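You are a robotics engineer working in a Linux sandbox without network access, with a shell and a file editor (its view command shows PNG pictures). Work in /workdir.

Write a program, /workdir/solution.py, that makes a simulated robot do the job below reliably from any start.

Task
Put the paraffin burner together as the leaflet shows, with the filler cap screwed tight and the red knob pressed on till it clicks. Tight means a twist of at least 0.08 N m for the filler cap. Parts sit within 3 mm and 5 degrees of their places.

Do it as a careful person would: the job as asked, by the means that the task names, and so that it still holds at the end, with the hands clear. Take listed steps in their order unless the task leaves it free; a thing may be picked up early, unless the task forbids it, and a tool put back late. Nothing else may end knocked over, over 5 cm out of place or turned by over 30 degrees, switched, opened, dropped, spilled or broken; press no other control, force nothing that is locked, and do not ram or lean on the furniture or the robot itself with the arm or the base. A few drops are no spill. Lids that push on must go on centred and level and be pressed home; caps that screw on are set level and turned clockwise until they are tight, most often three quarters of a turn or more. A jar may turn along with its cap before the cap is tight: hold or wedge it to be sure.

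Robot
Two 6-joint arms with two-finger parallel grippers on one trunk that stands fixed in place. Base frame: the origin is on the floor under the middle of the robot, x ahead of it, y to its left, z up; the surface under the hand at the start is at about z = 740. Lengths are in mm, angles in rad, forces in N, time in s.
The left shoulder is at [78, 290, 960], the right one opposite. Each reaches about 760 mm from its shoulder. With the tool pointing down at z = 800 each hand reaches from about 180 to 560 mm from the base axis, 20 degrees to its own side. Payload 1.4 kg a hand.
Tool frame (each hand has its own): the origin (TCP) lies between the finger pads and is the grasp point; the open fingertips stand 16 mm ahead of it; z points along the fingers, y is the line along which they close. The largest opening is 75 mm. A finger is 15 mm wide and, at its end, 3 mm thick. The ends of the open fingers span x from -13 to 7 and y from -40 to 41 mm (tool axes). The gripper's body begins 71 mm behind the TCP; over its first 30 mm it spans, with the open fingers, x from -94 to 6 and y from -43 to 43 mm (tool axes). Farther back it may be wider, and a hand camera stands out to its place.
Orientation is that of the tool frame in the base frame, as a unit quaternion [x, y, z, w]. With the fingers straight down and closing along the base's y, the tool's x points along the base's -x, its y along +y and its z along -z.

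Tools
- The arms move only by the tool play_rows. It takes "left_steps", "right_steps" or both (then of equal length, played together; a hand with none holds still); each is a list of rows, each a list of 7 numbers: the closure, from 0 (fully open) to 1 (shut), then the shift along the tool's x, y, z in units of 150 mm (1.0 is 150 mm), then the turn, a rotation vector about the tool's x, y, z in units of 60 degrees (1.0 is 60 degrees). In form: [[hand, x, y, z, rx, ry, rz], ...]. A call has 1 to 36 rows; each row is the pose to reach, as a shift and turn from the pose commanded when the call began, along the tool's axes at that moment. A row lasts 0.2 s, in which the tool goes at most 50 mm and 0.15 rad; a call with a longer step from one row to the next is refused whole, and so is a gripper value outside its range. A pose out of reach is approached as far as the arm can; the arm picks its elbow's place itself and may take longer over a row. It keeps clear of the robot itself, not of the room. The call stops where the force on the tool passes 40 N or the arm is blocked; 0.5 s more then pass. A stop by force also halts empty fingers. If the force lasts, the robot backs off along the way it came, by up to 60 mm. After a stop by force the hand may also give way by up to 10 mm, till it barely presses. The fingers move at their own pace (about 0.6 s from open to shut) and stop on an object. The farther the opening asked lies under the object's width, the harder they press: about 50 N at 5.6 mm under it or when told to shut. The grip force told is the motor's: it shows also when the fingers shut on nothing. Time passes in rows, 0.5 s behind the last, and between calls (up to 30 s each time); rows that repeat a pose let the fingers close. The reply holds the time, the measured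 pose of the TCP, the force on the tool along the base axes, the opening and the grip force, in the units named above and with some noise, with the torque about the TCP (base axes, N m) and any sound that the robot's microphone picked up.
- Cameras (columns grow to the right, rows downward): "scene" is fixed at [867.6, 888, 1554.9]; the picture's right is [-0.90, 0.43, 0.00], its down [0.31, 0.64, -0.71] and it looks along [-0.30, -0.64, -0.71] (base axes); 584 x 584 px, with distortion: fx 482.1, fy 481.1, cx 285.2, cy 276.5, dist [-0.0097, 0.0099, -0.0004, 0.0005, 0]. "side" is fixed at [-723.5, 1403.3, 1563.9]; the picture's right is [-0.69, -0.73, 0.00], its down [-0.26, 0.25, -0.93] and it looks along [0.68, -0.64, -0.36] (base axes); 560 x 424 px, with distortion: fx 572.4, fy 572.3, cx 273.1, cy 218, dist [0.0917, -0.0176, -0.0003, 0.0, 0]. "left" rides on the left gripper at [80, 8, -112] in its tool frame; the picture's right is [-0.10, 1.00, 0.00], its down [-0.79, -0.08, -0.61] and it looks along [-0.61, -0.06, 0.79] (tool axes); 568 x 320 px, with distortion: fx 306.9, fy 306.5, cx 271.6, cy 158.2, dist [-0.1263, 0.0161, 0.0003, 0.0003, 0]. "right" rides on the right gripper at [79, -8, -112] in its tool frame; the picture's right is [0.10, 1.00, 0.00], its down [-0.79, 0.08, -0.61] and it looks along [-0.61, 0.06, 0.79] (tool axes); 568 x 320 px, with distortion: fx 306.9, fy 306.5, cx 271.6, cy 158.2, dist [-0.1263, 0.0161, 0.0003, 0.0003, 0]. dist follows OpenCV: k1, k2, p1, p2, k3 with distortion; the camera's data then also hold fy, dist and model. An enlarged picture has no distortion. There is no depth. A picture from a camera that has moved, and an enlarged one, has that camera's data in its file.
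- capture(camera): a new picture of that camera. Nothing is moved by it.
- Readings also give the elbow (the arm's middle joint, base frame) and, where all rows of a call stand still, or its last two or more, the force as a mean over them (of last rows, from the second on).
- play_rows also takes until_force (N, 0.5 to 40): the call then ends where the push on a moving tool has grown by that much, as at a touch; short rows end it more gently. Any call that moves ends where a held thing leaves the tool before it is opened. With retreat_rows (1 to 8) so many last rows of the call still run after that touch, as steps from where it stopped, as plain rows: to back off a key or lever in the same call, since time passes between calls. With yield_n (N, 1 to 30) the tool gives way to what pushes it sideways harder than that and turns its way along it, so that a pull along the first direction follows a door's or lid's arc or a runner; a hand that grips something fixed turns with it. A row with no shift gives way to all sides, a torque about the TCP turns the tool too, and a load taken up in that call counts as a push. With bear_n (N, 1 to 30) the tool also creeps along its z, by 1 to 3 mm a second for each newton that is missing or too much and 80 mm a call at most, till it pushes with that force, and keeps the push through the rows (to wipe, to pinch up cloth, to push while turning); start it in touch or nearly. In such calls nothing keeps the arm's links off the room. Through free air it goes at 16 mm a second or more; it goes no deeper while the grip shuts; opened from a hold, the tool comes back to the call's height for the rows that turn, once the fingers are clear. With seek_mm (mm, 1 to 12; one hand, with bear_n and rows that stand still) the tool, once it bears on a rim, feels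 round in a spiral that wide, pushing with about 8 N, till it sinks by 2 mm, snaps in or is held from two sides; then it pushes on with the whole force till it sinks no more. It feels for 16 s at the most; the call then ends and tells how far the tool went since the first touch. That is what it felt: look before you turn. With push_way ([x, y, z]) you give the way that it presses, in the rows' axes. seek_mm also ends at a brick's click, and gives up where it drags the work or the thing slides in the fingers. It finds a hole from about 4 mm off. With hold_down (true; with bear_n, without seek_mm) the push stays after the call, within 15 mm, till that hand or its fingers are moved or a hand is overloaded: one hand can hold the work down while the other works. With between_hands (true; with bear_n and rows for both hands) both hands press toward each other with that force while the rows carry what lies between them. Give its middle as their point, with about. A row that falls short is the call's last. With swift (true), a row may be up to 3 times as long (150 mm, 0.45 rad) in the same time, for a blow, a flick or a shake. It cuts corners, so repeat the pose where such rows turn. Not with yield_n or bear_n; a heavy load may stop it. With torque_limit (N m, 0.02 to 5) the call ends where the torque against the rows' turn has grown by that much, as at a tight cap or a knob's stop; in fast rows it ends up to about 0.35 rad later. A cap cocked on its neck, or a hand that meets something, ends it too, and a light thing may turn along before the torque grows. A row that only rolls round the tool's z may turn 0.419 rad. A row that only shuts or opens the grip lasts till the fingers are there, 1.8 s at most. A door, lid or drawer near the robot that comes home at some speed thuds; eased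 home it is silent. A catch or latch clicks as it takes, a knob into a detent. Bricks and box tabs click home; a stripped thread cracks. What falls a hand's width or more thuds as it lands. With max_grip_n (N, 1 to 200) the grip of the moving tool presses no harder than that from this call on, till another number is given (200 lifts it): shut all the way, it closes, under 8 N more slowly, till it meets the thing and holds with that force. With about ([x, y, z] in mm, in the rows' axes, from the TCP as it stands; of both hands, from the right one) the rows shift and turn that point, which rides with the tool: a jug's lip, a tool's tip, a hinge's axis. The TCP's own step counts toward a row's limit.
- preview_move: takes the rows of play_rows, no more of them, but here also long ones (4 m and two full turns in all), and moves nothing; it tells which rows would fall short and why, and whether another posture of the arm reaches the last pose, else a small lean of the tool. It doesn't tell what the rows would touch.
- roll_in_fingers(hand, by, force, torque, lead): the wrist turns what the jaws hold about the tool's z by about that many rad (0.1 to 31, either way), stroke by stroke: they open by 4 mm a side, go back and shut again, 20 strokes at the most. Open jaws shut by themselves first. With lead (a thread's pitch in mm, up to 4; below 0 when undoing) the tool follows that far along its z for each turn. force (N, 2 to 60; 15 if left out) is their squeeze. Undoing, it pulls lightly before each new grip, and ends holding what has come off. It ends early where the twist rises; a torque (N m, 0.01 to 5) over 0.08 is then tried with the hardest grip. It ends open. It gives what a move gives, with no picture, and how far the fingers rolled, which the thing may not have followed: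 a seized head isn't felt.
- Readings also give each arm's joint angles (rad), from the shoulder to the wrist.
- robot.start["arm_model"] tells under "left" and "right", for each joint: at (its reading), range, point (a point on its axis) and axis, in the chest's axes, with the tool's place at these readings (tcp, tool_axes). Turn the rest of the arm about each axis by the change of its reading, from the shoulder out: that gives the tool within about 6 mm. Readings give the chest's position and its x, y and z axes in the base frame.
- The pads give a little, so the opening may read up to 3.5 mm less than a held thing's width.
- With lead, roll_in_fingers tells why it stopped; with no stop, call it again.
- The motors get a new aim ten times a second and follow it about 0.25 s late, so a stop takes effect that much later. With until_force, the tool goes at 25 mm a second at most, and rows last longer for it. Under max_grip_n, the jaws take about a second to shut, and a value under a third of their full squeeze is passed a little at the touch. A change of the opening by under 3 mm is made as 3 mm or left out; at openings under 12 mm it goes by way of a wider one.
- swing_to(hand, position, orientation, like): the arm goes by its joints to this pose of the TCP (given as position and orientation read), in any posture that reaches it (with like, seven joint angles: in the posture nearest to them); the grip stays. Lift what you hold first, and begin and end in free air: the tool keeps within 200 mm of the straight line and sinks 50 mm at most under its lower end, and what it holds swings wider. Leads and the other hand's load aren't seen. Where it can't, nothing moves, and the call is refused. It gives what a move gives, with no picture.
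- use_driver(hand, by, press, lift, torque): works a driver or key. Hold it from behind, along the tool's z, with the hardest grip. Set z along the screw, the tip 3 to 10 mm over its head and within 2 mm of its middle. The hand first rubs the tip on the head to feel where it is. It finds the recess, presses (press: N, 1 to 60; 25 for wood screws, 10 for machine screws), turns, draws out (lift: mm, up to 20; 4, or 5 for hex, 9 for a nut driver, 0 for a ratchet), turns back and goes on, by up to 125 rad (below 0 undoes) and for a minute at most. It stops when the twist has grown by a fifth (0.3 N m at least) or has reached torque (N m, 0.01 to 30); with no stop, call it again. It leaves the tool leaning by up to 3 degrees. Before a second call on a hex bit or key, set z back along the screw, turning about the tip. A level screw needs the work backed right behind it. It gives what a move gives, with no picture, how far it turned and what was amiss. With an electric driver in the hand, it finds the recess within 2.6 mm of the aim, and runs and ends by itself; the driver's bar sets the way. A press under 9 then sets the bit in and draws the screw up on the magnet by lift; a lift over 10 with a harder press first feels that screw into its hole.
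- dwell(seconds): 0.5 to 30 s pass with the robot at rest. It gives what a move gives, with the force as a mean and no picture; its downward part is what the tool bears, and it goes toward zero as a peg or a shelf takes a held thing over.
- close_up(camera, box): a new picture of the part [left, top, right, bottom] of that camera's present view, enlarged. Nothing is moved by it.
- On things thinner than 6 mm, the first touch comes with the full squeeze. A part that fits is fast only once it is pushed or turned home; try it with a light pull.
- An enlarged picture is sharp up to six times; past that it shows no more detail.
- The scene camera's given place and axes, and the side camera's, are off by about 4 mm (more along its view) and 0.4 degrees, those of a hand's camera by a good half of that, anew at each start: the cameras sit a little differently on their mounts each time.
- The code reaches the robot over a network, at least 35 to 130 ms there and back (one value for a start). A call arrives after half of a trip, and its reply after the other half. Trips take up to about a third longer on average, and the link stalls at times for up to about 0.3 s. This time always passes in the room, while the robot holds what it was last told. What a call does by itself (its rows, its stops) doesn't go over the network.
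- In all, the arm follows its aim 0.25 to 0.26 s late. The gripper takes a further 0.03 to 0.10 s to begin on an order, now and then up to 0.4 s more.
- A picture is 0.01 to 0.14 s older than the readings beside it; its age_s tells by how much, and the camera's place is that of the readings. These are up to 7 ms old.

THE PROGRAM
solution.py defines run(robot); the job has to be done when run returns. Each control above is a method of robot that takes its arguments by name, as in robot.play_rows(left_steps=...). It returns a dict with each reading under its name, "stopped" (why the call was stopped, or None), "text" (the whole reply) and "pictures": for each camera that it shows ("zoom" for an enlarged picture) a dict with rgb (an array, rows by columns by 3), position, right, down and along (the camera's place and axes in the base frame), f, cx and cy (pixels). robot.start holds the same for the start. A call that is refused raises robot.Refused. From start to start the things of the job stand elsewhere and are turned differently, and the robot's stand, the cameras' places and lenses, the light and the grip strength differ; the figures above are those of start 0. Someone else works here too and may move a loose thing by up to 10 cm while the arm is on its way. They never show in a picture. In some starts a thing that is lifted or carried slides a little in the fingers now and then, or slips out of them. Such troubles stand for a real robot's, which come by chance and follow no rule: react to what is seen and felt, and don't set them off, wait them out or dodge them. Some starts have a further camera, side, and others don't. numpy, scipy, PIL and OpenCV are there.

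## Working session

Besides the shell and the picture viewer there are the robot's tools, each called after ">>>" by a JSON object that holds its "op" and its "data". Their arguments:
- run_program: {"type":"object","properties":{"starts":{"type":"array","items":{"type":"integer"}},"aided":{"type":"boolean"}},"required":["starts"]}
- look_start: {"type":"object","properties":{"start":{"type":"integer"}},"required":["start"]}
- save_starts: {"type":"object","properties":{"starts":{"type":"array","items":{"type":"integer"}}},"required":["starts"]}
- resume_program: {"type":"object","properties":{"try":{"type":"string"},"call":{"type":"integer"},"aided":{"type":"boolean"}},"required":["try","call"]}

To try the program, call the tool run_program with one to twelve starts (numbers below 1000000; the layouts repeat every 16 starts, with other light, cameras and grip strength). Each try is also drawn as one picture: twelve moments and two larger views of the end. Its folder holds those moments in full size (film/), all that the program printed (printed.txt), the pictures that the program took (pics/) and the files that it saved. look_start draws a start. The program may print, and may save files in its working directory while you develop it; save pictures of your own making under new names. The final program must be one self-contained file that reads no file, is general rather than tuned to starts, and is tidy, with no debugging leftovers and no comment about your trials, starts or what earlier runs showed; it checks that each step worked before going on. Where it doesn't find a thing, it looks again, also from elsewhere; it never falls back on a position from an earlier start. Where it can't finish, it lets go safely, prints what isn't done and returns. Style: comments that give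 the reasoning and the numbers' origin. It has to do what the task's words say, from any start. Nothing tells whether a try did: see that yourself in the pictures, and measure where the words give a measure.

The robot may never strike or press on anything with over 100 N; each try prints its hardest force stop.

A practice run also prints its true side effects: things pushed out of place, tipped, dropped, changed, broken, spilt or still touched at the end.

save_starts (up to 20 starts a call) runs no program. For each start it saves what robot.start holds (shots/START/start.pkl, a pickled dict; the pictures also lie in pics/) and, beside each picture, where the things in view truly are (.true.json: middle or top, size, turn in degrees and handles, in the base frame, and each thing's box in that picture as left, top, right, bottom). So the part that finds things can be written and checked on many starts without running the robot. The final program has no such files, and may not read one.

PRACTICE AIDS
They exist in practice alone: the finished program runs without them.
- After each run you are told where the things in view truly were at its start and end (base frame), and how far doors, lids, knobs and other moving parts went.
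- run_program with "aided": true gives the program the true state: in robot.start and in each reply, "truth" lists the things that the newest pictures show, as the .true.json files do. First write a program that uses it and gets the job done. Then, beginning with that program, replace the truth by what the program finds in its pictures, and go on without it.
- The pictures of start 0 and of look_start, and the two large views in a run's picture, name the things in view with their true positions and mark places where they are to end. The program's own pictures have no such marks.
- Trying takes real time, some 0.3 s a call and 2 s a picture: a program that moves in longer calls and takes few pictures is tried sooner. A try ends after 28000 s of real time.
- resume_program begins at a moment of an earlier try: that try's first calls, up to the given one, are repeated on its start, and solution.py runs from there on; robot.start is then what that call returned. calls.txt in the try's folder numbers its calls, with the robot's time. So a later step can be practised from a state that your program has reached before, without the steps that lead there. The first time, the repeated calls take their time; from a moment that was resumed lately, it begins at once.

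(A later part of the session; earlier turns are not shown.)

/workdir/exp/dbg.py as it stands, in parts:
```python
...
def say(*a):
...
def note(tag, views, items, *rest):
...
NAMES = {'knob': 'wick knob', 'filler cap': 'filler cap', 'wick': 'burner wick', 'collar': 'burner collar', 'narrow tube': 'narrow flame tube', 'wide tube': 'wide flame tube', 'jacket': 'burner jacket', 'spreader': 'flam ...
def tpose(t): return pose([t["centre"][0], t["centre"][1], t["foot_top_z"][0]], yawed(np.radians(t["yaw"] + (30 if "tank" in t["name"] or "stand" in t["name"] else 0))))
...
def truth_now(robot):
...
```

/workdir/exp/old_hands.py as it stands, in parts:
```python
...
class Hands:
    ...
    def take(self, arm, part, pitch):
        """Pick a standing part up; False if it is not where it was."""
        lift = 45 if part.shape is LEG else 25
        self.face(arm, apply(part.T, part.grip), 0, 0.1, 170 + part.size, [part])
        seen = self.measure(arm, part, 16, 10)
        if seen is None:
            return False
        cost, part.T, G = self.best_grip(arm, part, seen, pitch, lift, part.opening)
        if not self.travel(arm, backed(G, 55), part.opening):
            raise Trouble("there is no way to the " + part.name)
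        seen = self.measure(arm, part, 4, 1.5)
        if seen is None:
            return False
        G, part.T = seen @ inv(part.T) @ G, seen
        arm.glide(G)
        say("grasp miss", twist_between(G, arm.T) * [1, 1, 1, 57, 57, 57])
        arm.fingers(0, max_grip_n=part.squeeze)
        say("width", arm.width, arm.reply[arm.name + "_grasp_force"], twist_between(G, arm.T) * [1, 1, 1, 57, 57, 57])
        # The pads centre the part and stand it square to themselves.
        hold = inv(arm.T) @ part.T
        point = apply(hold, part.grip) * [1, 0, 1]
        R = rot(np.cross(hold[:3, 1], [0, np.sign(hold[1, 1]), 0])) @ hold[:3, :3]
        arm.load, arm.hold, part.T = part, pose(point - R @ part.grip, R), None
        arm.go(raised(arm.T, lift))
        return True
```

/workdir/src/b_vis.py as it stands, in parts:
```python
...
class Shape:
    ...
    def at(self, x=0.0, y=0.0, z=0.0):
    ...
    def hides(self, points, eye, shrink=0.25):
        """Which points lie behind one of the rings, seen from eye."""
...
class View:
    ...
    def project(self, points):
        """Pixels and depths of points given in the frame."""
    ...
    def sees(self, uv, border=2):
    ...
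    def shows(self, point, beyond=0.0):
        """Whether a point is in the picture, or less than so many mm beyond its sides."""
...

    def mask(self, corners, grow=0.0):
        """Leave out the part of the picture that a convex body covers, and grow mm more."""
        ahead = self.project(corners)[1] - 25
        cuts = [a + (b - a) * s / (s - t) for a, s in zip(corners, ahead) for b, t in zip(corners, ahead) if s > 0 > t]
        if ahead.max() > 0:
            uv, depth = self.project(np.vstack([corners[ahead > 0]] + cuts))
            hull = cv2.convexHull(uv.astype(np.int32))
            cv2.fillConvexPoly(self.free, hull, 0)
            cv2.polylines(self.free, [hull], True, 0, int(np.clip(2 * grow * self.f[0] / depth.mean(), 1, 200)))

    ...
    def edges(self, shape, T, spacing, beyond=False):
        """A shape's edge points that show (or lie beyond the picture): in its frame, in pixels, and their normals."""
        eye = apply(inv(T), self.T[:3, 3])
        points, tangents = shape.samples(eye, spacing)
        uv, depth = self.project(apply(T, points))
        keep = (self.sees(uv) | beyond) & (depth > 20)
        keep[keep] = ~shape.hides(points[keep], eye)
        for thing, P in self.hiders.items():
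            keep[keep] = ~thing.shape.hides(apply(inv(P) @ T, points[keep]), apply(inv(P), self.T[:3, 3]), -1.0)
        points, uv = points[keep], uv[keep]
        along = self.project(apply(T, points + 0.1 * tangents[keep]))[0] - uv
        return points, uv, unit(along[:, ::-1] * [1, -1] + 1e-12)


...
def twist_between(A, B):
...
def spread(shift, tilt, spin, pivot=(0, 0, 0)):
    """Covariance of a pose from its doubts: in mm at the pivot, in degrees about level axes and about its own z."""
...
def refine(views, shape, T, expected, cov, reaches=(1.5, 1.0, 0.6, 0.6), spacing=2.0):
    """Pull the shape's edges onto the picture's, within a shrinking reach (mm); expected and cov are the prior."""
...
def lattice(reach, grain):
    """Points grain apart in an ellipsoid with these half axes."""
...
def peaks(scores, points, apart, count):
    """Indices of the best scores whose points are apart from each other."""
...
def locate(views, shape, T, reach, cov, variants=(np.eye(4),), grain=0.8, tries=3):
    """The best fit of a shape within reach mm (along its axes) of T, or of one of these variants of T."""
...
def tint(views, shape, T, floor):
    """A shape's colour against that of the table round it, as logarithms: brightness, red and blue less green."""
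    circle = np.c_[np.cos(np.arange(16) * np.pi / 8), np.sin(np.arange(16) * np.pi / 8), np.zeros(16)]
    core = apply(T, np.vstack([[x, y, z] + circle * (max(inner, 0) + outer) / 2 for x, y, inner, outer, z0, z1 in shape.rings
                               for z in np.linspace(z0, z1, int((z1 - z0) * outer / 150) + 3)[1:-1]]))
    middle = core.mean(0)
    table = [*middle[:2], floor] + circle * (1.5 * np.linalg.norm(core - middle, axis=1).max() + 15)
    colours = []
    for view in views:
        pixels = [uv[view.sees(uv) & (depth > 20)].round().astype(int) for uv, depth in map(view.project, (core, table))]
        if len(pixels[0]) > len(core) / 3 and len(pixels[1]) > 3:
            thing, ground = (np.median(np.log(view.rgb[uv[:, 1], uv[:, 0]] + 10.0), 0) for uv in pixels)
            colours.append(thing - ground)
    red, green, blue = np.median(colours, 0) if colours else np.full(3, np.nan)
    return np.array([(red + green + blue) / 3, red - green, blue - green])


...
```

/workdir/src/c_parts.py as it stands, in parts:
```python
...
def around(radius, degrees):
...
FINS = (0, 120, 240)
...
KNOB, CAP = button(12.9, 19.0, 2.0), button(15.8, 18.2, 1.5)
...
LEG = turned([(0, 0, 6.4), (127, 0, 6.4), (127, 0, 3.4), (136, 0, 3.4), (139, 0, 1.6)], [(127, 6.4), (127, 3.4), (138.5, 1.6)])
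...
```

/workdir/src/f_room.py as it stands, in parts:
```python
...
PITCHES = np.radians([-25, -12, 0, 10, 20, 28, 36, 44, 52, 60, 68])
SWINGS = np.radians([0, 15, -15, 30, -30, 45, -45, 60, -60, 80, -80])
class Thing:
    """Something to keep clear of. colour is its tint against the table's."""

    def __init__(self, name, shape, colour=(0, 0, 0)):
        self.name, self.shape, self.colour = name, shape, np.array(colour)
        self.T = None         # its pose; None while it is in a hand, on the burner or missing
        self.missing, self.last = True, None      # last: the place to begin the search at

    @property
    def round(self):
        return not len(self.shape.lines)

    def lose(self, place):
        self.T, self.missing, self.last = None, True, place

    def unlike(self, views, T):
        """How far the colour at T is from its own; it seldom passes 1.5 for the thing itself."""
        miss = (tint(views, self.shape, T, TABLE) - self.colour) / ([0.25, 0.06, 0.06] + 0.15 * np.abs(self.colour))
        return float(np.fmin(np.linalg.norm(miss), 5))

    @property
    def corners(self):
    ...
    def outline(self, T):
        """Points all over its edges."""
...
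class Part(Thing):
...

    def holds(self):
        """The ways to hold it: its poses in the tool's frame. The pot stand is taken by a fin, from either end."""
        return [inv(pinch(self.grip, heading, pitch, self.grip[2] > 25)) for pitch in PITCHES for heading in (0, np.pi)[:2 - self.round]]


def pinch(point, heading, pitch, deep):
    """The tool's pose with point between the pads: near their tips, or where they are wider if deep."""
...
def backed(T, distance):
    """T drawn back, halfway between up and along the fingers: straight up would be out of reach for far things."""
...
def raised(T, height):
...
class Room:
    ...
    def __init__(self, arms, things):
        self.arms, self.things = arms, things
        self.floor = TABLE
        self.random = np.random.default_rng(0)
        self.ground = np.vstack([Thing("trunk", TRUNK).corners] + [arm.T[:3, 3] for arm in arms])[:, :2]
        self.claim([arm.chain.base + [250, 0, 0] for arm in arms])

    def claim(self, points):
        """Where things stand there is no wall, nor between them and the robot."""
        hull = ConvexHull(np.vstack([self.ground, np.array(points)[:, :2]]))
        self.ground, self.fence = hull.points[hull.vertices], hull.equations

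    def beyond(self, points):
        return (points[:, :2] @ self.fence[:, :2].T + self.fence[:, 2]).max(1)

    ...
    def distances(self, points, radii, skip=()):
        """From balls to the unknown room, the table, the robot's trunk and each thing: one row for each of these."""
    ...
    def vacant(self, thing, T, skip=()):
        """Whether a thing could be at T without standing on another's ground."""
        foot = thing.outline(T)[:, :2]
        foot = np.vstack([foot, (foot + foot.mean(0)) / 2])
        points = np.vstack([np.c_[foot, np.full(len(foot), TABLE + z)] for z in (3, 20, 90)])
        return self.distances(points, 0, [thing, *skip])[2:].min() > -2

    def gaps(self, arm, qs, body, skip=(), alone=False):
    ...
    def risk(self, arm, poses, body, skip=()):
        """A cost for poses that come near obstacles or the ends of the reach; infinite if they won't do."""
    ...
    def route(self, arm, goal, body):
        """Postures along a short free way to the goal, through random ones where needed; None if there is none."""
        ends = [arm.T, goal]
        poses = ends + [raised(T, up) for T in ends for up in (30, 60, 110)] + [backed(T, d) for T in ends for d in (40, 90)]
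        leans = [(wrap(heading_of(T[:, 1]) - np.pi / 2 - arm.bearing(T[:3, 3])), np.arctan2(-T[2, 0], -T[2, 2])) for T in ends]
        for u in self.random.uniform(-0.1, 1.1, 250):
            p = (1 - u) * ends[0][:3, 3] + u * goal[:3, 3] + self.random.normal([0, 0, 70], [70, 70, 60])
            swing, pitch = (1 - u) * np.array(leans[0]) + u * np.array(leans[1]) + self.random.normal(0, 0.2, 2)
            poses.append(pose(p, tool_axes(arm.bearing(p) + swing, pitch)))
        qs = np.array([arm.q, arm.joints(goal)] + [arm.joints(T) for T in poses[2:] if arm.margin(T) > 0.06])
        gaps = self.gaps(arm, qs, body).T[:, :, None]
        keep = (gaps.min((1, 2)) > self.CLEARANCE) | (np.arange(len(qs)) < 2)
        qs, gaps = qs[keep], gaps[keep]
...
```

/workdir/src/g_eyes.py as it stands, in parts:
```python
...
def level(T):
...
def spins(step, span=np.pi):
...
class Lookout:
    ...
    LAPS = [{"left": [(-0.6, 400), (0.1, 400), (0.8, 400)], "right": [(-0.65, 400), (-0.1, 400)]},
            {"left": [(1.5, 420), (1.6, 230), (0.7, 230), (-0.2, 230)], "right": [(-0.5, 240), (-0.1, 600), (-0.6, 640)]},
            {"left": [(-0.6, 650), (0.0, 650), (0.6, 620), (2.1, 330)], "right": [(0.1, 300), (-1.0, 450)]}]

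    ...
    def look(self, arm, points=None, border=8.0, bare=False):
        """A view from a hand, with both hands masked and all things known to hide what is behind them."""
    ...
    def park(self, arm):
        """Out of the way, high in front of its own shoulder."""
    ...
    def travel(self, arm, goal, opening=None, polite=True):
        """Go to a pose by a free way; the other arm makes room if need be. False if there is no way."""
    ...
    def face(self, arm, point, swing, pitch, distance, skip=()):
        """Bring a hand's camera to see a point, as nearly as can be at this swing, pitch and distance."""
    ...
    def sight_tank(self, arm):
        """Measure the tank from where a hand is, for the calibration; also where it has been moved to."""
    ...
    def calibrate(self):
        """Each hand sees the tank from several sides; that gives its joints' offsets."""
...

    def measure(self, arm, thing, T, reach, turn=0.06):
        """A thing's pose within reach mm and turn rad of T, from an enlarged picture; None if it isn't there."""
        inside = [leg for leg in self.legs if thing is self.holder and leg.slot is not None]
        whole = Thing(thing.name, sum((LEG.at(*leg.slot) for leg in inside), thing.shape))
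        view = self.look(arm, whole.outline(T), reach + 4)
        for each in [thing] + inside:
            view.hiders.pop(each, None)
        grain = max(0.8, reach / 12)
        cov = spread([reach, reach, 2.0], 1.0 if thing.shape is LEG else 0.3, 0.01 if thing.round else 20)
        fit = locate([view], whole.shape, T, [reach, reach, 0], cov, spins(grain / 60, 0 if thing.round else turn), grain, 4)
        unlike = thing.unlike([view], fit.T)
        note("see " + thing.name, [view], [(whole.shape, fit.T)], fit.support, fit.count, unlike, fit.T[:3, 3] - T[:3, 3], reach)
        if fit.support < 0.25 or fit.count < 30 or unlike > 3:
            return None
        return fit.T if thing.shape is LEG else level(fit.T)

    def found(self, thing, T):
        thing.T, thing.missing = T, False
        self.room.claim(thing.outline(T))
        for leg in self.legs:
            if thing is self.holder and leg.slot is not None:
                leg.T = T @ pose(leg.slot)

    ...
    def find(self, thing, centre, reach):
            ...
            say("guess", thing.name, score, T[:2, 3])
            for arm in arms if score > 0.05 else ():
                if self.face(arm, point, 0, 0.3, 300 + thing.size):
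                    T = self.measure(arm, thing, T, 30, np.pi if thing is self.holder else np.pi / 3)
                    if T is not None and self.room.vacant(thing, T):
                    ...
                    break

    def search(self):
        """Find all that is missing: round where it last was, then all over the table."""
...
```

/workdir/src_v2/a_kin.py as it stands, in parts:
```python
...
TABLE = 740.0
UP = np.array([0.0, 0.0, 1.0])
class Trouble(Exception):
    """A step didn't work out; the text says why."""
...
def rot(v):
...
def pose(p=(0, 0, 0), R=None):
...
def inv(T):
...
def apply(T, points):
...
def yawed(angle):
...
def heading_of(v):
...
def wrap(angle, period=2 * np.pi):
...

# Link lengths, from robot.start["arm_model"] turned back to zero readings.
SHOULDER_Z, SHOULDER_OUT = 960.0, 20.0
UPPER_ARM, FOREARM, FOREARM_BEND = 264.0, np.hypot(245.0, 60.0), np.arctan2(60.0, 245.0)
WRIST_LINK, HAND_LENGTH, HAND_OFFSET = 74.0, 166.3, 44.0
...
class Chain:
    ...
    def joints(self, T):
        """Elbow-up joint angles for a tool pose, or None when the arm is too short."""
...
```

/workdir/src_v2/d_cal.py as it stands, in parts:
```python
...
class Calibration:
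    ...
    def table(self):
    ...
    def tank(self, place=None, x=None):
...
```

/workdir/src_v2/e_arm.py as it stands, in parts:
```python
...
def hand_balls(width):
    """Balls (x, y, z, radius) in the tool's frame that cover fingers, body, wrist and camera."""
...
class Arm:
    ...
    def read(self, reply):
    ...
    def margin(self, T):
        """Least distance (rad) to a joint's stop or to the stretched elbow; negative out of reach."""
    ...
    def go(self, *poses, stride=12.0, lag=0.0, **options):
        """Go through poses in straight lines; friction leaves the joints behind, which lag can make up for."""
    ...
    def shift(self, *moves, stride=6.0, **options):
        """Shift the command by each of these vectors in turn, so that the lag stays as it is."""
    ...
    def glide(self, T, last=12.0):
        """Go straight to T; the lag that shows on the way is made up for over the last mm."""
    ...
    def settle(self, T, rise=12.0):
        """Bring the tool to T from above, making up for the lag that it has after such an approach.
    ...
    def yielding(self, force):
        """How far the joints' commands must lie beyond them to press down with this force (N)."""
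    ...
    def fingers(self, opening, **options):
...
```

View /workdir/v/a.png

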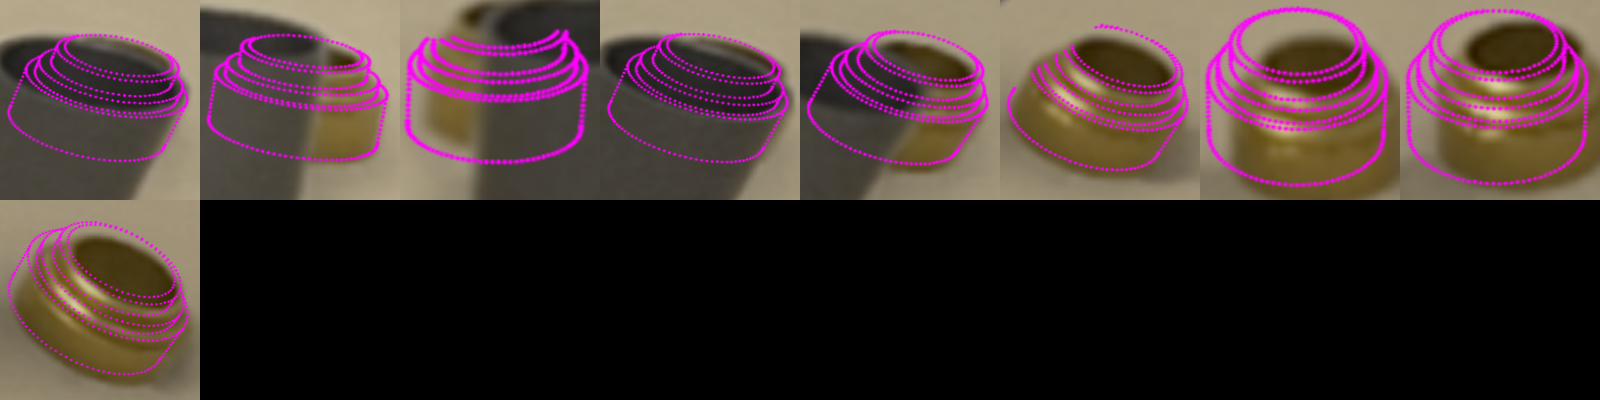

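```bash
cd /workdir && python3 - <<'EOF'
p='src/b_vis.py'; s=open(p).read()
s=s.replace('''        keep[keep] = ~shape.hides(points[keep], eye)
        for thing, P in self.hiders.items():
            keep[keep] = ~thing.shape.hides(apply(inv(P) @ T, points[keep]), apply(inv(P), self.T[:3, 3]), -1.0)
''','''        keep[keep] = ~shape.hides(points[keep], eye)
        keep[keep] = self.unhidden(apply(T, points[keep]))
''')
s=s.replace('''    def mask(self, corners''','''    def unhidden(self, points):
        """Which points no known thing stands in front of."""
        keep = np.ones(len(points), bool)
        for thing, P in self.hiders.items():
            keep[keep] = ~thing.shape.hides(apply(inv(P), points[keep]), apply(inv(P), self.T[:3, 3]), -1.0)
        return keep

    def colours(self, points):
        """Logarithms of the colours at those points that show."""
        uv, depth = self.project(points)
        keep = self.sees(uv) & (depth > 20)
        if keep.any():
            keep[keep] = self.unhidden(points[keep])
        return np.log(self.rgb[tuple(uv[keep].round().astype(int).T[::-1])] + 10.0)

    def mask(self, corners''')
a=s.index('    colours = []\n'); b=s.index('    red, green, blue = np.median')
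s=s[:a]+'''    pairs = [(view.colours(core), view.colours(table)) for view in views if view.shows(middle, 60)]
    colours = [np.median(own, 0) - np.median(ground, 0) for own, ground in pairs if len(own) > len(core) / 3 and len(ground) > 3]
'''+s[b:]
open(p,'w').write(s)

p='src/f_room.py'; s=open(p).read()
s=s.replace("np.full(len(foot), TABLE + z)] for z in (3, 20, 90)])","np.full(len(foot), TABLE + z)] for z in (2.5, 20, 90)])")
s=s.replace("[2:].min() > -2\n","[2:].min() > 1.5\n")
open(p,'w').write(s)

p='src/g_eyes.py'; s=open(p).read()
a=s.index('    def measure('); b=s.index('    def found(')
s=s[:a]+'''    def measure(self, arm, thing, T, reach, turn=0.06):
        """A thing's pose within reach mm and turn rad of T, from an enlarged picture; None if it doesn't show there."""
        inside = [leg for leg in self.legs if thing is self.holder and leg.slot is not None]
        whole = Thing(thing.name, sum((LEG.at(*leg.slot) for leg in inside), thing.shape))
        view = self.look(arm, whole.outline(T), reach + 4)
        for each in [thing] + inside:
            view.hiders.pop(each, None)
        grain, eye = np.clip(reach / 15, 0.8, 1.5), apply(inv(T), view.T[:3, 3])
        variants = [pose(eye * nearer) @ V for nearer in (-0.025, 0, 0.025) for V in spins(grain / 50, 0 if thing.round else turn)]
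        if 0 < len(inside) < 3:
            variants += [V @ pose(R=yawed(np.pi)) for V in variants]
        cov = spread([reach, reach, 3.0], 1.0 if thing.shape is LEG else 0.3, 0.01 if thing.round else 20)
        fit = locate([view], whole.shape, T, [reach, reach, 0], cov, variants, grain, 5)
        unlike = thing.unlike([view], fit.T)
        note("see " + thing.name, [view], [(whole.shape, fit.T)], fit.support, fit.count, unlike, fit.T[:3, 3] - T[:3, 3], reach)
        if fit.support < 0.32 or fit.count < 40:      # 0.4 to 0.8 of a thing's edges show; chance gives up to 0.25
            return None
        return fit.T if thing.shape is LEG else level(fit.T)

'''+s[b:]
s=s.replace("        thing.T, thing.missing = T, False\n        self.room.claim(thing.outline(T))","        thing.T, thing.missing = raised(T, self.calibration.table - T[2, 3]), False\n        self.room.claim(thing.outline(T))")
s=s.replace("leg.T = T @ pose(leg.slot)","leg.T = thing.T @ pose(leg.slot)")
s=s.replace("np.pi if thing is self.holder else np.pi / 3)","0.3 if thing is self.holder else np.pi / 3)")
s=s.replace("for arm in arms if score > 0.05 else ():","for arm in arms:")
s=s.replace('''{"left": [(1.5, 420), (1.6, 230), (0.7, 230), (-0.2, 230)]''','''{"left": [(1.5, 420), (1.5, 150), (0.7, 200), (-0.2, 200)]''')
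open(p,'w').write(s)
EOF
cat > src/h_hands.py <<'EOF'


# ---------------------------------------------------------------- taking and setting down

class Hands(Lookout):
    """Choosing grips, picking parts up and setting them down."""

    def placing(self, arm, part, hold, T, lift, opening):
        """The least risky way to have a part, held so, stand at T and be raised by lift: its cost and the part's pose."""
        if part.round:
            turns = [pose(T[:3, 3], yawed(arm.bearing(T[:3, 3]) + swing)) for swing in SWINGS]
        else:
            turns = [T @ pose(R=yawed(np.radians(a))) for a in FINS]
        best, body, before = (np.inf, None), hand_balls(opening), part.T
        part.T = T
        for P in turns:
            G = P @ inv(hold)
            # Swung aside or leaning far, the hand sees less of the work and the wrist gives more.
            cost = 0.8 * wrap(heading_of(G[:, 1]) - np.pi / 2 - arm.bearing(G[:3, 3])) ** 2 + (pitch_of(G) - 0.15) ** 2
            if cost < best[0]:
                cost += self.room.risk(arm, [G, raised(G, lift)] + [backed(G, d) for d in (12, 25, 40, 55)], body)
                best = min(best, (cost, P), key=lambda choice: choice[0])
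        part.T = before
        return best

    def taking(self, arm, part, hold, T):
        return self.placing(arm, part, hold, T, 25 if part.slot is None else 40, part.opening)

    def seat(self, part):
        return self.tank.T @ pose(part.seat)

    def over(self, part):
        """How far above its seat a part passes 20 mm over what is round the seat."""
        solids = self.tank.shape.solids
        near = np.linalg.norm(solids[:, :2] - part.seat[:2], axis=1) - solids[:, 6] < part.corners[-1, 0] + 5
        return (solids[near, 2] + solids[near, 5]).max() + 20 - part.seat[2]

    def mounting(self, arm, part, hold):
        return self.placing(arm, part, hold, self.seat(part), self.over(part), part.ajar)

    def spots(self, part):
        """Free places on the table, among the things that stand on it and between the part and the tank."""
        middle = (part.T[:3, 3] + self.tank.T[:3, 3]) / 2
        points = lattice([450, 450, 0], 30) + [*middle[:2], self.calibration.table]
        room = self.room.distances(points + 20 * UP, 0, [part])[2:].min(0) - part.corners[-1, 0]
        edge = (points[:, :2] @ self.room.rim[:, :2].T + self.room.rim[:, 2]).max(1)
        reach = np.array([np.linalg.norm(points[:, :2] - arm.chain.base[:2], axis=1) for arm in self.arms])
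        scores = 1000 - np.abs(reach - 400).max(0) + 2 * np.minimum(room, 100)
        return points[peaks(scores * (room > 45) * (edge < -10 - part.corners[-1, 0]), points, 70, 10)]

    def plan(self, parts):
        """For the handiest of some like parts: cost, part, arm, hold and the spot to pass it on at, if it needs one."""
        ways = [(arm, hold) for arm in self.arms for hold in parts[0].holds()]
        mounts = np.array([self.mounting(arm, parts[0], hold)[0] for arm, hold in ways])
        takes = np.array([[self.taking(arm, part, hold, part.T)[0] for arm, hold in ways] for part in parts])
        n, k = np.unravel_index(np.argmin(takes + mounts), takes.shape)
        best = (takes[n, k] + mounts[k], parts[n], *ways[k], None)
        n = np.argmin(takes.min(1))
        part, takes = parts[n], takes[n]
        detour = 7.0      # for being handled twice
        for spot in self.spots(part) if best[0] > takes.min() + mounts.min() + detour else ():
            S = pose(spot, part.T[:3, :3])
            there = np.array([self.placing(arm, part, hold, S, 25, part.opening)[0] if worth else np.inf for (arm, hold), worth
                              in zip(ways, (takes < takes.min() + 3) | (mounts < mounts.min() + 3))])
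            k = np.argmin(takes + there)
            best = min(best, (takes[k] + there[k] + (there + mounts).min() + detour, part, *ways[k], S), key=lambda way: way[0])
        say("plan", part.name, best[0], best[2].name, np.degrees(pitch_of(inv(best[3]))), None if best[4] is None else best[4][:2, 3], "takes", takes.min(), "mounts", mounts.min())
        if best[0] == np.inf:
            raise Trouble("no hand can bring the %s to its place" % part.name)
        return best

    def back_off(self, arm, distance):
        """Draw a hand straight back, as far as its reach allows."""
        for T in (backed(arm.T, d) for d in np.arange(distance, 0, -10)):
            if arm.margin(T) > 0.01:
                return arm.go(T)

    def moved_away(self, thing):
        whole = self.holder if thing in self.legs and thing.slot is not None else thing
        whole.lose(whole.T[:3, 3])
        for leg in self.legs:
            if whole is self.holder and leg.slot is not None:
                leg.T = None
        raise Trouble("the %s isn't where it was" % whole.name)

    def review(self, arm, part):
        """Make sure that what stood near a part still stands there, as far as it shows."""
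        wide = self.look(arm)
        for thing in [self.holder] + self.parts:
            if thing.T is not None and thing is not part and not (thing in self.legs and thing.slot is not None):
                others, wide.hiders = wide.hiders, {each: T for each, T in wide.hiders.items() if each is not thing}
                shown = len(wide.edges(thing.shape, thing.T, 4.0)[0]) / (len(wide.edges(thing.shape, thing.T, 4.0, True)[0]) + 1)
                clear = wide.unhidden(thing.outline(thing.T)).mean()
                wide.hiders = others
                if np.linalg.norm(thing.T[:3, 3] - part.T[:3, 3]) < 150 + thing.size and shown * clear > 0.75:
                    T = self.measure(arm, thing, thing.T, 20)
                    self.moved_away(thing) if T is None else self.found(thing, T)

    def take(self, arm, part, hold):
        """Pick a standing part up."""
        seen = None
        for swing in (0, 0.7, -0.7):
            if seen is None and self.face(arm, apply(part.T, part.grip), swing, 0.2, 220 + part.size, [part]):
                seen = self.measure(arm, part, part.T, 20)
        if seen is None:
            self.moved_away(part)
        part.T = seen
        self.review(arm, part)
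        cost, P = self.taking(arm, part, hold, part.T)
        if cost == np.inf or not self.travel(arm, backed(P @ inv(hold), 55), part.opening):
            raise Trouble("there is no way to the " + part.name)
        part.T = P = P @ pose(R=inv(level(seen))[:3, :3] @ seen[:3, :3]) if False else P
        for distance in (55, 0, 0):
            seen = self.measure(arm, part, part.T, 10 if distance else 5)
            if seen is None and not distance:
                if part.T is P:
                    self.back_off(arm, 55)
                    self.moved_away(part)
                break
            part.T = part.T if seen is None else seen
            G = pose(apply(part.T, part.grip), level(part.T)[:3, :3]) @ pose(-part.grip) @ inv(hold)
            say("grasp miss", twist_between(G, arm.T) * [1, 1, 1, 57, 57, 57])
            if distance:
                arm.glide(G)
            elif (np.abs(twist_between(G, arm.T)[:3]) > [3.0, 1.5, 3.0]).any():
                arm.settle(G)
            else:
                break
        arm.fingers(0, max_grip_n=part.squeeze)
        say("width", arm.width, arm.reply[arm.name + "_grasp_force"], twist_between(G, arm.T) * [1, 1, 1, 57, 57, 57])
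        if not part.fills(arm.width):
            arm.fingers(part.opening)
            self.back_off(arm, 55)
            self.moved_away(part)
        # The pads centre the part and stand it square to themselves.
        hold = inv(arm.T) @ part.T
        point = apply(hold, part.grip) * [1, 0, 1]
        R = rot(np.cross(hold[:3, 1], [0, np.sign(hold[1, 1]), 0])) @ hold[:3, :3]
        lift = 25 if part.slot is None else 40
        arm.load, arm.hold, part.T, part.slot = part, pose(point - R @ part.grip, R), None, None
        arm.go(raised(arm.T, lift), lag=arm.lag, stride=6.0)
        self.check_load(arm)

    def check_load(self, arm):
        """Give a part up for lost when the fingers have shut on nothing."""
        part = arm.load
        if part and not part.fills(arm.width):
            arm.load = None
            part.lose(arm.T[:3, 3])
            raise Trouble("the %s slipped out of the fingers" % part.name)

    def let_go(self, arm):
        """Ease off, open and draw back; tells where the part was left."""
        part, P = arm.load, arm.T @ arm.hold
        arm.go(arm.T)
        arm.fingers(part.ajar)
        arm.load = None
        self.back_off(arm, 55)
        return P

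    def set_down(self, arm, S):
        """Stand what a hand holds on the table."""
        part, other = arm.load, self.room.other(arm)
        cost, S = self.placing(arm, part, arm.hold, S, 25, part.opening)
        if cost == np.inf or not self.travel(arm, raised(S, 25) @ inv(arm.hold)):
            raise Trouble("there is no way to set the %s down" % part.name)
        self.check_load(arm)
        self.face(other, apply(arm.T @ arm.hold, part.middle), 0, 0.6, 300)
        self.sight_load(arm, part)
        arm.glide(raised(S, 4) @ inv(arm.hold))
        arm.settle(raised(S, 4) @ inv(arm.hold))
        say("set down hover", twist_between(S, arm.T @ arm.hold) * [1, 1, 1, 57, 57, 57])
        arm.shift(-UP * ((arm.T @ arm.hold)[2, 3] - S[2, 3] + 7), stride=2.5)
        say("set down", twist_between(S, arm.T @ arm.hold) * [1, 1, 1, 57, 57, 57], arm.force, arm.lag * 1000)
        self.check_load(arm)
        self.found(part, level(self.let_go(arm)))

    def sight_load(self, arm, part):
        """Measure how a part lies in the fingers: by the hand's own camera, and for its lean by the other's too."""
        P = arm.T @ arm.hold
        views = [self.look(each, part.outline(P), 16) for each in (arm, self.room.other(arm))]
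        for view in views:
            view.hiders.pop(part)
        cov = spread([3, 1.5, 3], [0.7, 3], 0.01 if part.round else 1.0, part.grip)
        own = locate(views[:1], part.shape, P, [8, 2, 8], cov)
        far = locate(views[1:], part.shape, own.T, 12, spread(10, 2, 0.01 if part.round else 1.0, part.grip), grain=1.2)
        if far.support > 0.3:
            views[1].T = pose(apply(own.T, part.grip) - apply(far.T, part.grip)) @ views[1].T
            own = refine(views, part.shape, own.T, P, cov)
        note("load " + part.name, views, [(part.shape, own.T)], own.support, own.count, far.support, twist_between(P, own.T) * [1, 1, 1, 57, 57, 57])
        if own.support > 0.3:
            arm.hold = inv(arm.T) @ own.T
EOF
python3 - <<'EOF'
p='/workdir/src/h_hands.py'; s=open(p).read()
s=s.replace("        part.T = P = P @ pose(R=inv(level(seen))[:3, :3] @ seen[:3, :3]) if False else P\n","        part.T = P\n")
open(p,'w').write(s)
p='/workdir/src/a_kin.py'; s=open(p).read()
s=s.replace('''

# Link lengths''','''

def pitch_of(T):
    return np.arctan2(-T[2, 0], -T[2, 2])


# Link lengths''')
open(p,'w').write(s)
p='/workdir/src/f_room.py'; s=open(p).read()
s=s.replace("np.arctan2(-T[2, 0], -T[2, 2])) for T in ends]","pitch_of(T)) for T in ends]")
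s=s.replace('''    def holds(self):''','''    def fills(self, width):
        """Whether the fingers' opening is its own: the pads give by up to 3.5 mm."""
        return max(self.width - 5, 1.0) < width < self.width + 3

    def holds(self):''')
s=s.replace('''    def beyond(self, points):''','''    @property
    def rim(self):
        """The sides of the ground that is known to be table: all that things have been seen to stand on."""
        return ConvexHull(np.vstack(self.footprints)).equations

    def beyond(self, points):''')
s=s.replace('''        self.claim([arm.chain.base + [250, 0, 0] for arm in arms])

    def claim(self, points):
        """Where things stand there is no wall, nor between them and the robot."""
        hull = ConvexHull(np.vstack([self.ground, np.array(points)[:, :2]]))
        self.ground, self.fence = hull.points[hull.vertices], hull.equations
''','''        self.ground = np.vstack([self.ground] + [arm.chain.base[:2] + [250, 0] for arm in arms])
        self.footprints, self.fence = [], ConvexHull(self.ground).equations

    def claim(self, points):
        """Where things stand there is no wall, nor between them and the robot."""
        self.footprints.append(points[:, :2])
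        self.fence = ConvexHull(np.vstack([self.ground] + self.footprints)).equations
''')
open(p,'w').write(s)
EOF
cat > src/i_job.py <<'EOF'


# ---------------------------------------------------------------- the job

class Job(Hands):
    """Putting the parts onto the tank: one hand brings a part, the other one watches from the side."""

    def watch(self, arm, point, across=None):
        """Bring the idle hand to see a point of the burner, square to the other camera's heading if it can."""
        swing = 0 if across is None else wrap(across - arm.chain.side * np.pi / 2 - arm.bearing(point))
        return self.face(arm, point, np.clip(swing, -0.6, 0.6), 0.5, 330 if across is None else 230, [self.tank] * (across is None))

    def check_tank(self, arm):
        """Measure the tank anew: it is light, and someone may have moved it."""
        for swing in (0, 0.6, -0.6):
            if self.face(arm, apply(self.tank.T, [0, 0, 60]), swing, 0.5, 330, [self.tank]) and self.sight_tank(arm):
                return
        raise Trouble("the tank doesn't show")

    def sight(self, arm, part, reach):
        """Where a held part is, against the tank in the same two pictures; what the arms read wrong drops out."""
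        pivot, radius = np.r_[part.seat[:2], part.mouth], part.corners[-1, 0] + 6
        below = apply(self.tank.T, [pivot + [*around(radius, a), z] for a in (0, 90, 180, 270) for z in (0, -25)])
        points = np.vstack([part.outline(arm.T @ arm.hold), below])
        views, tool, info = [], None, []
        for each in (arm, self.room.other(arm)):
            view = self.look(each, points, reach + 4)
            view.hiders.pop(self.tank)
            fit = locate([view], self.tank.shape, self.tank.T, reach, spread(3.0, 0.3, 0.5, pivot), grain=max(0.8, reach / 12))
            info += [fit.support, fit.count, apply(fit.T, pivot) - apply(self.tank.T, pivot)]
            if fit.support > 0.25 and fit.count > 60:
                view.T = self.tank.T @ inv(fit.T) @ view.T
                view.hiders.pop(part)
                view.hiders[self.tank] = self.tank.T
                views.append(view)
                tool = view.T @ inv(arm.mount) if each is arm else tool
            else:
                note("no tank", [view], [(self.tank.shape, fit.T)], *info)
        if not views:
            raise Trouble("the tank isn't where it was")
        cov = spread([3, 1.5, 3], [0.7, 3], 0.01 if part.round else 1.0, part.grip)
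        fit = locate(views, part.shape, (arm.T if tool is None else tool) @ arm.hold, [reach, 2 if tool is not None else reach, reach], cov)
        rel = inv(self.tank.T) @ fit.T
        note('sight ' + part.name, views, [(self.tank.shape, self.tank.T), (part.shape, fit.T)], *info, '| part', fit.support, fit.count, 'dhold', None if tool is None else twist_between(arm.hold, inv(tool) @ fit.T) * [1, 1, 1, 57, 57, 57])
        say('    off', rel[:3, 3] - pivot, 'tilt', np.degrees(rel[:2, 2]), 'sd', np.sqrt(np.diag(fit.cov)) * [1, 1, 1, 57, 57, 57] if fit.count else None)
        if fit.support < 0.2:
            raise Trouble("the %s doesn't show in the fingers" % part.name)
        if tool is not None:
            arm.hold = inv(tool) @ fit.T
        return fit.T

    def align(self, arm, part, S):
        """Bring a held part to 4 mm over the mouth of its seat; gives the error of the arm's readings there."""
        H = raised(S, part.mouth - part.seat[2] + 4)
        P = self.sight(arm, part, 12)
        arm.glide(H @ inv(P) @ arm.T)
        for again in (True, True, True, False):
            self.check_load(arm)
            P = self.sight(arm, part, 4)
            H = pose(H[:3, 3], level(P)[:3, :3]) if part.round else H
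            miss = twist_between(H, P)
            if not again or np.hypot(*miss[:2]) < 1.0 and np.linalg.norm(miss[3:]) < 0.02:
                return P @ inv(arm.T @ arm.hold)
            arm.settle(H @ inv(P) @ arm.T)

    def insert(self, arm, part, S, error):
        """Lower an aligned part into its seat and press it home; False if it won't go."""
        depth = part.mouth - part.seat[2]

        def height():
            self.check_load(arm)
            rel = inv(self.seat(part)) @ error @ arm.T @ arm.hold
            say('    at', rel[:3, 3], 'tilt', np.degrees(rel[:2, 2]), 'F', arm.force, 'dq', arm.lag * 1000, 'w', arm.width)
            return rel[2, 3]

        def lower(to, slack):
            """Aim 4 mm beyond, as the joints stick; a part that stands on the rim is led round till it drops in."""
            arm.shift(-UP * (height() - to + 4), stride=2.5 if to else 4.0)
            T = arm.tool(arm.chain.joints(arm.command))
            for radius in (2, 3.5, 5):
                if height() < to + slack:
                    return True
                arm.go(*[pose([*around(radius, a), -radius]) @ T for a in np.arange(0, 720, 45)], T)
            return height() < to + slack

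        # The knob's spring and the cap's thread begin some mm into the mouth.
        if not lower(depth - min(depth, 8), 6.0 if part.shape in (KNOB, CAP) else 5.0):
            return False
        if depth > 12:
            lower(0, 3.0)
        T = arm.tool(arm.q)
        for force in (6, 12, 18, 24, 30, 36) if part.shape is KNOB else (5, 10, 18, 28):
            arm.go(T, lag=arm.yielding(force), stride=6)
            home = height() < (7.5 if part.shape is CAP else 2.5)
            if "snap" in arm.reply["text"] or "click" in arm.reply["text"] if part.shape is KNOB else home:
                return True
            if force == 10:
                # It may have slid in the fingers instead.
                error = self.sight(arm, part, 8) @ inv(arm.T @ arm.hold)
                if height() < (7.5 if part.shape is CAP else 2.5):
                    return True
        return False

    def mount(self, arm, part):
        """Put the part in a hand onto the burner."""
        other = self.room.other(arm)
        self.check_tank(other)
        cost, S = self.mounting(arm, part, arm.hold)
        if cost == np.inf or not self.travel(arm, raised(S, self.over(part)) @ inv(arm.hold)):
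            raise Trouble("there is no way to bring the %s to its place" % part.name)
        self.check_load(arm)
        self.watch(other, apply(self.tank.T, [*part.seat[:2], part.mouth + 4]), heading_of(arm.T[:, 1]) - np.pi / 2)
        error = self.align(arm, part, S)
        if not self.insert(arm, part, S, error):
            arm.go(raised(arm.T, self.over(part) - (inv(S) @ error @ arm.T @ arm.hold)[2, 3]))
            raise Trouble("the %s won't go into its place" % part.name)
        P = self.let_go(arm)
        if part.shape is CAP:
            self.screw(arm, part, apply(P, part.grip))
        fit = self.inspect(part)
        self.tank.shape, part.done = self.tank.shape + part.shape.at(*part.seat), True

    def inspect(self, part):
        """A part's pose against its seat, as both hands see it."""
        S, views = self.seat(part), []
        for arm in self.arms:
            view = self.look(arm, part.outline(S), 20)
            view.hiders.pop(self.tank)
            fit = locate([view], self.tank.shape + part.shape.at(*part.seat), self.tank.T, 6, spread(3.0, 0.3, 0.5, part.seat))
            if fit.support > 0.25:
                view.T, view.hiders[self.tank] = self.tank.T @ inv(fit.T) @ view.T, self.tank.T
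                views.append(view)
        fit = locate(views, part.shape, S, [3, 3, 15], spread([2, 2, 8], 2, 0.01))
        rel = inv(S) @ fit.T
        if views: note('after ' + part.name, views, [(self.tank.shape, self.tank.T), (part.shape, fit.T)], fit.support, fit.count, rel[:3, 3], np.degrees(rel[:2, 2]))
        say('TRUTH', truth_rel(self.robot, part))
        return fit

    def screw(self, arm, part, centre):
        """Turn the cap clockwise, stroke by stroke, till the twist has stopped two strokes in a row."""
        bearing, swings, body = arm.bearing(centre), np.radians(np.arange(-120, 121, 8)), hand_balls(part.ajar)
        choices = []
        for pitch in PITCHES:
            free = [self.room.risk(arm, [G, backed(G, 25), backed(G, 50)], body) < 12
                    for G in (pinch(centre, bearing + swing, pitch, False) for swing in swings)]
            runs = [run for run in np.split(np.arange(len(free)), np.flatnonzero(np.diff(free)) + 1) if free[run[0]]]
            choices += [(len(run) - 12 * abs(pitch), pitch, swings[run[0]], swings[run[-1]]) for run in runs if len(run) > 4]
        if not choices:
            raise Trouble("there is no room to turn the filler cap")
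        _, pitch, low, high = max(choices)
        say("screw", np.degrees([pitch, low, high]))
        stroke = [pinch(centre, bearing + swing, pitch, False) for swing in np.linspace(high, low, int((high - low) / 0.1) + 1)]
        turned, stops, away = 0.0, 0, True
        while stops < 2 and turned < 22:      # the thread is two turns long
            if away:
                if not self.travel(arm, backed(stroke[0], 50), part.ajar):
                    raise Trouble("there is no way to the filler cap")
                arm.glide(stroke[0])
            else:
                arm.go(*stroke[::-2], stroke[0])
            arm.fingers(0, max_grip_n=25)
            before = arm.T
            away = not arm.go(*stroke, lag=arm.yielding(4), torque_limit=0.2)
            gained = (heading_of(before[:, 1]) - heading_of(arm.T[:, 1]) + 0.5) % (2 * np.pi) - 0.5
            turned, stops = turned + gained, (stops + 1 if gained < 0.7 else 1) if away else 0
            say('stroke', np.degrees(gained), arm.stop, 'z', arm.T[:3, 3] - before[:3, 3], 'M', arm.reply[arm.name + '_moment'], 'F', arm.force, 'dq', arm.lag * 1000, 'w', arm.width)
            arm.go(arm.T)
            arm.fingers(part.ajar)
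            if away or turned >= 22:
                self.back_off(arm, 50)

    def step(self, part):
        """One move toward having a part in its place."""
        holding = [arm for arm in self.arms if arm.load]
        if holding:
            return self.mount(holding[0], part)
        if any(thing.missing for thing in [self.holder] + self.parts):
            for arm in self.arms:
                self.back_off(arm, self.calibration.table + 200 - arm.T[2, 3])
            self.search()
        like = [each for each in self.parts if each.shape is part.shape and each.T is not None]
        if not like:
            raise Trouble("the %s is nowhere to be seen" % part.name)
        _, source, arm, hold, spot = self.plan(like)
        source.T, source.slot, source.missing, part.T, part.slot, part.missing = part.T, part.slot, part.missing, source.T, source.slot, source.missing
        self.take(arm, part, hold)
        if spot is not None:
            self.set_down(arm, spot)

    def assemble(self):
        self.calibrate()
        self.search()
        # The far legs first, so that no hand has to reach over one.
        base = min((arm.chain.base for arm in self.arms), key=lambda base: np.linalg.norm(base - self.tank.T[:3, 3]))
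        for leg, seat in zip(self.legs, sorted((leg.seat for leg in self.legs), key=lambda seat: -np.linalg.norm(apply(self.tank.T, seat) - base))):
            leg.seat = seat
        for part in self.parts:
            troubles = 0
            for _ in range(16):
                try:
                    self.step(part)
                except Trouble as trouble:
                    troubles += 1
                    print("At the %s: %s." % (part.name, trouble))
                    say("TROUBLE", part.name, trouble)
                if part.done or troubles > 5:
                    break
            if not part.done:
                return


def run(robot):
    job = Job(robot)
    try:
        job.assemble()
    except Trouble as trouble:
        print("Given up: %s." % trouble)
    for arm in job.arms:
        job.park(arm)
    left = [part.name for part in job.parts if not part.done]
    print("Not in place: %s." % ", ".join(left) if left else "The burner is put together.")
EOF
cat >> exp/dbg.py <<'EOF'
def truth_rel(robot, part):
    if 'truth' not in robot.start: return None
    tr = truth_now(robot); K = [tpose(t) for t in tr if 'tank' in t['name']]
    if not K: return None
    c = [(apply(inv(K[0]), [t['centre'][0], t['centre'][1], t['foot_top_z'][0]]) - part.seat, t.get('tilt')) for t in tr if t['name'] == NAMES[part.name]]
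    return min(c, key=lambda p: np.linalg.norm(p[0]), default=None), 'tank', K[0][:2, 3], round(np.degrees(heading_of(K[0][:, 0])))
EOF
cat mk.sh; ./mk.sh exp/dbg.py && python3 -c "import solution" && rm -f log.txt
```

```text
#!/bin/sh
# usage: mk.sh extra files...   (library first)
cd /workdir
cat src/*.py "$@" > solution.py
python3 -m py_compile solution.py && rm -rf __pycache__
```

```bash
cd /workdir && python3 - <<'EOF'
p='/workdir/src/i_job.py'; s=open(p).read()
s=s.replace('''        holding = [arm for arm in self.arms if arm.load]
''','''        for arm in self.arms:
            self.check_load(arm)
        holding = [arm for arm in self.arms if arm.load]
''')
open(p,'w').write(s)
EOF
./mk.sh exp/dbg.py; cat > lg.sh <<'EOF'
#!/bin/sh
# usage: lg.sh RUN pattern [width]
grep -E "$2" /workdir/runs/$1/log.txt | sed 's/np.float64//g; s/array//g; s/  */ /g; s/\[ /[/g; s/|[ 0-9]*\]/]/' | cut -c1-${3:-170}
EOF
chmod +x lg.sh
```

```text
(no output)
```

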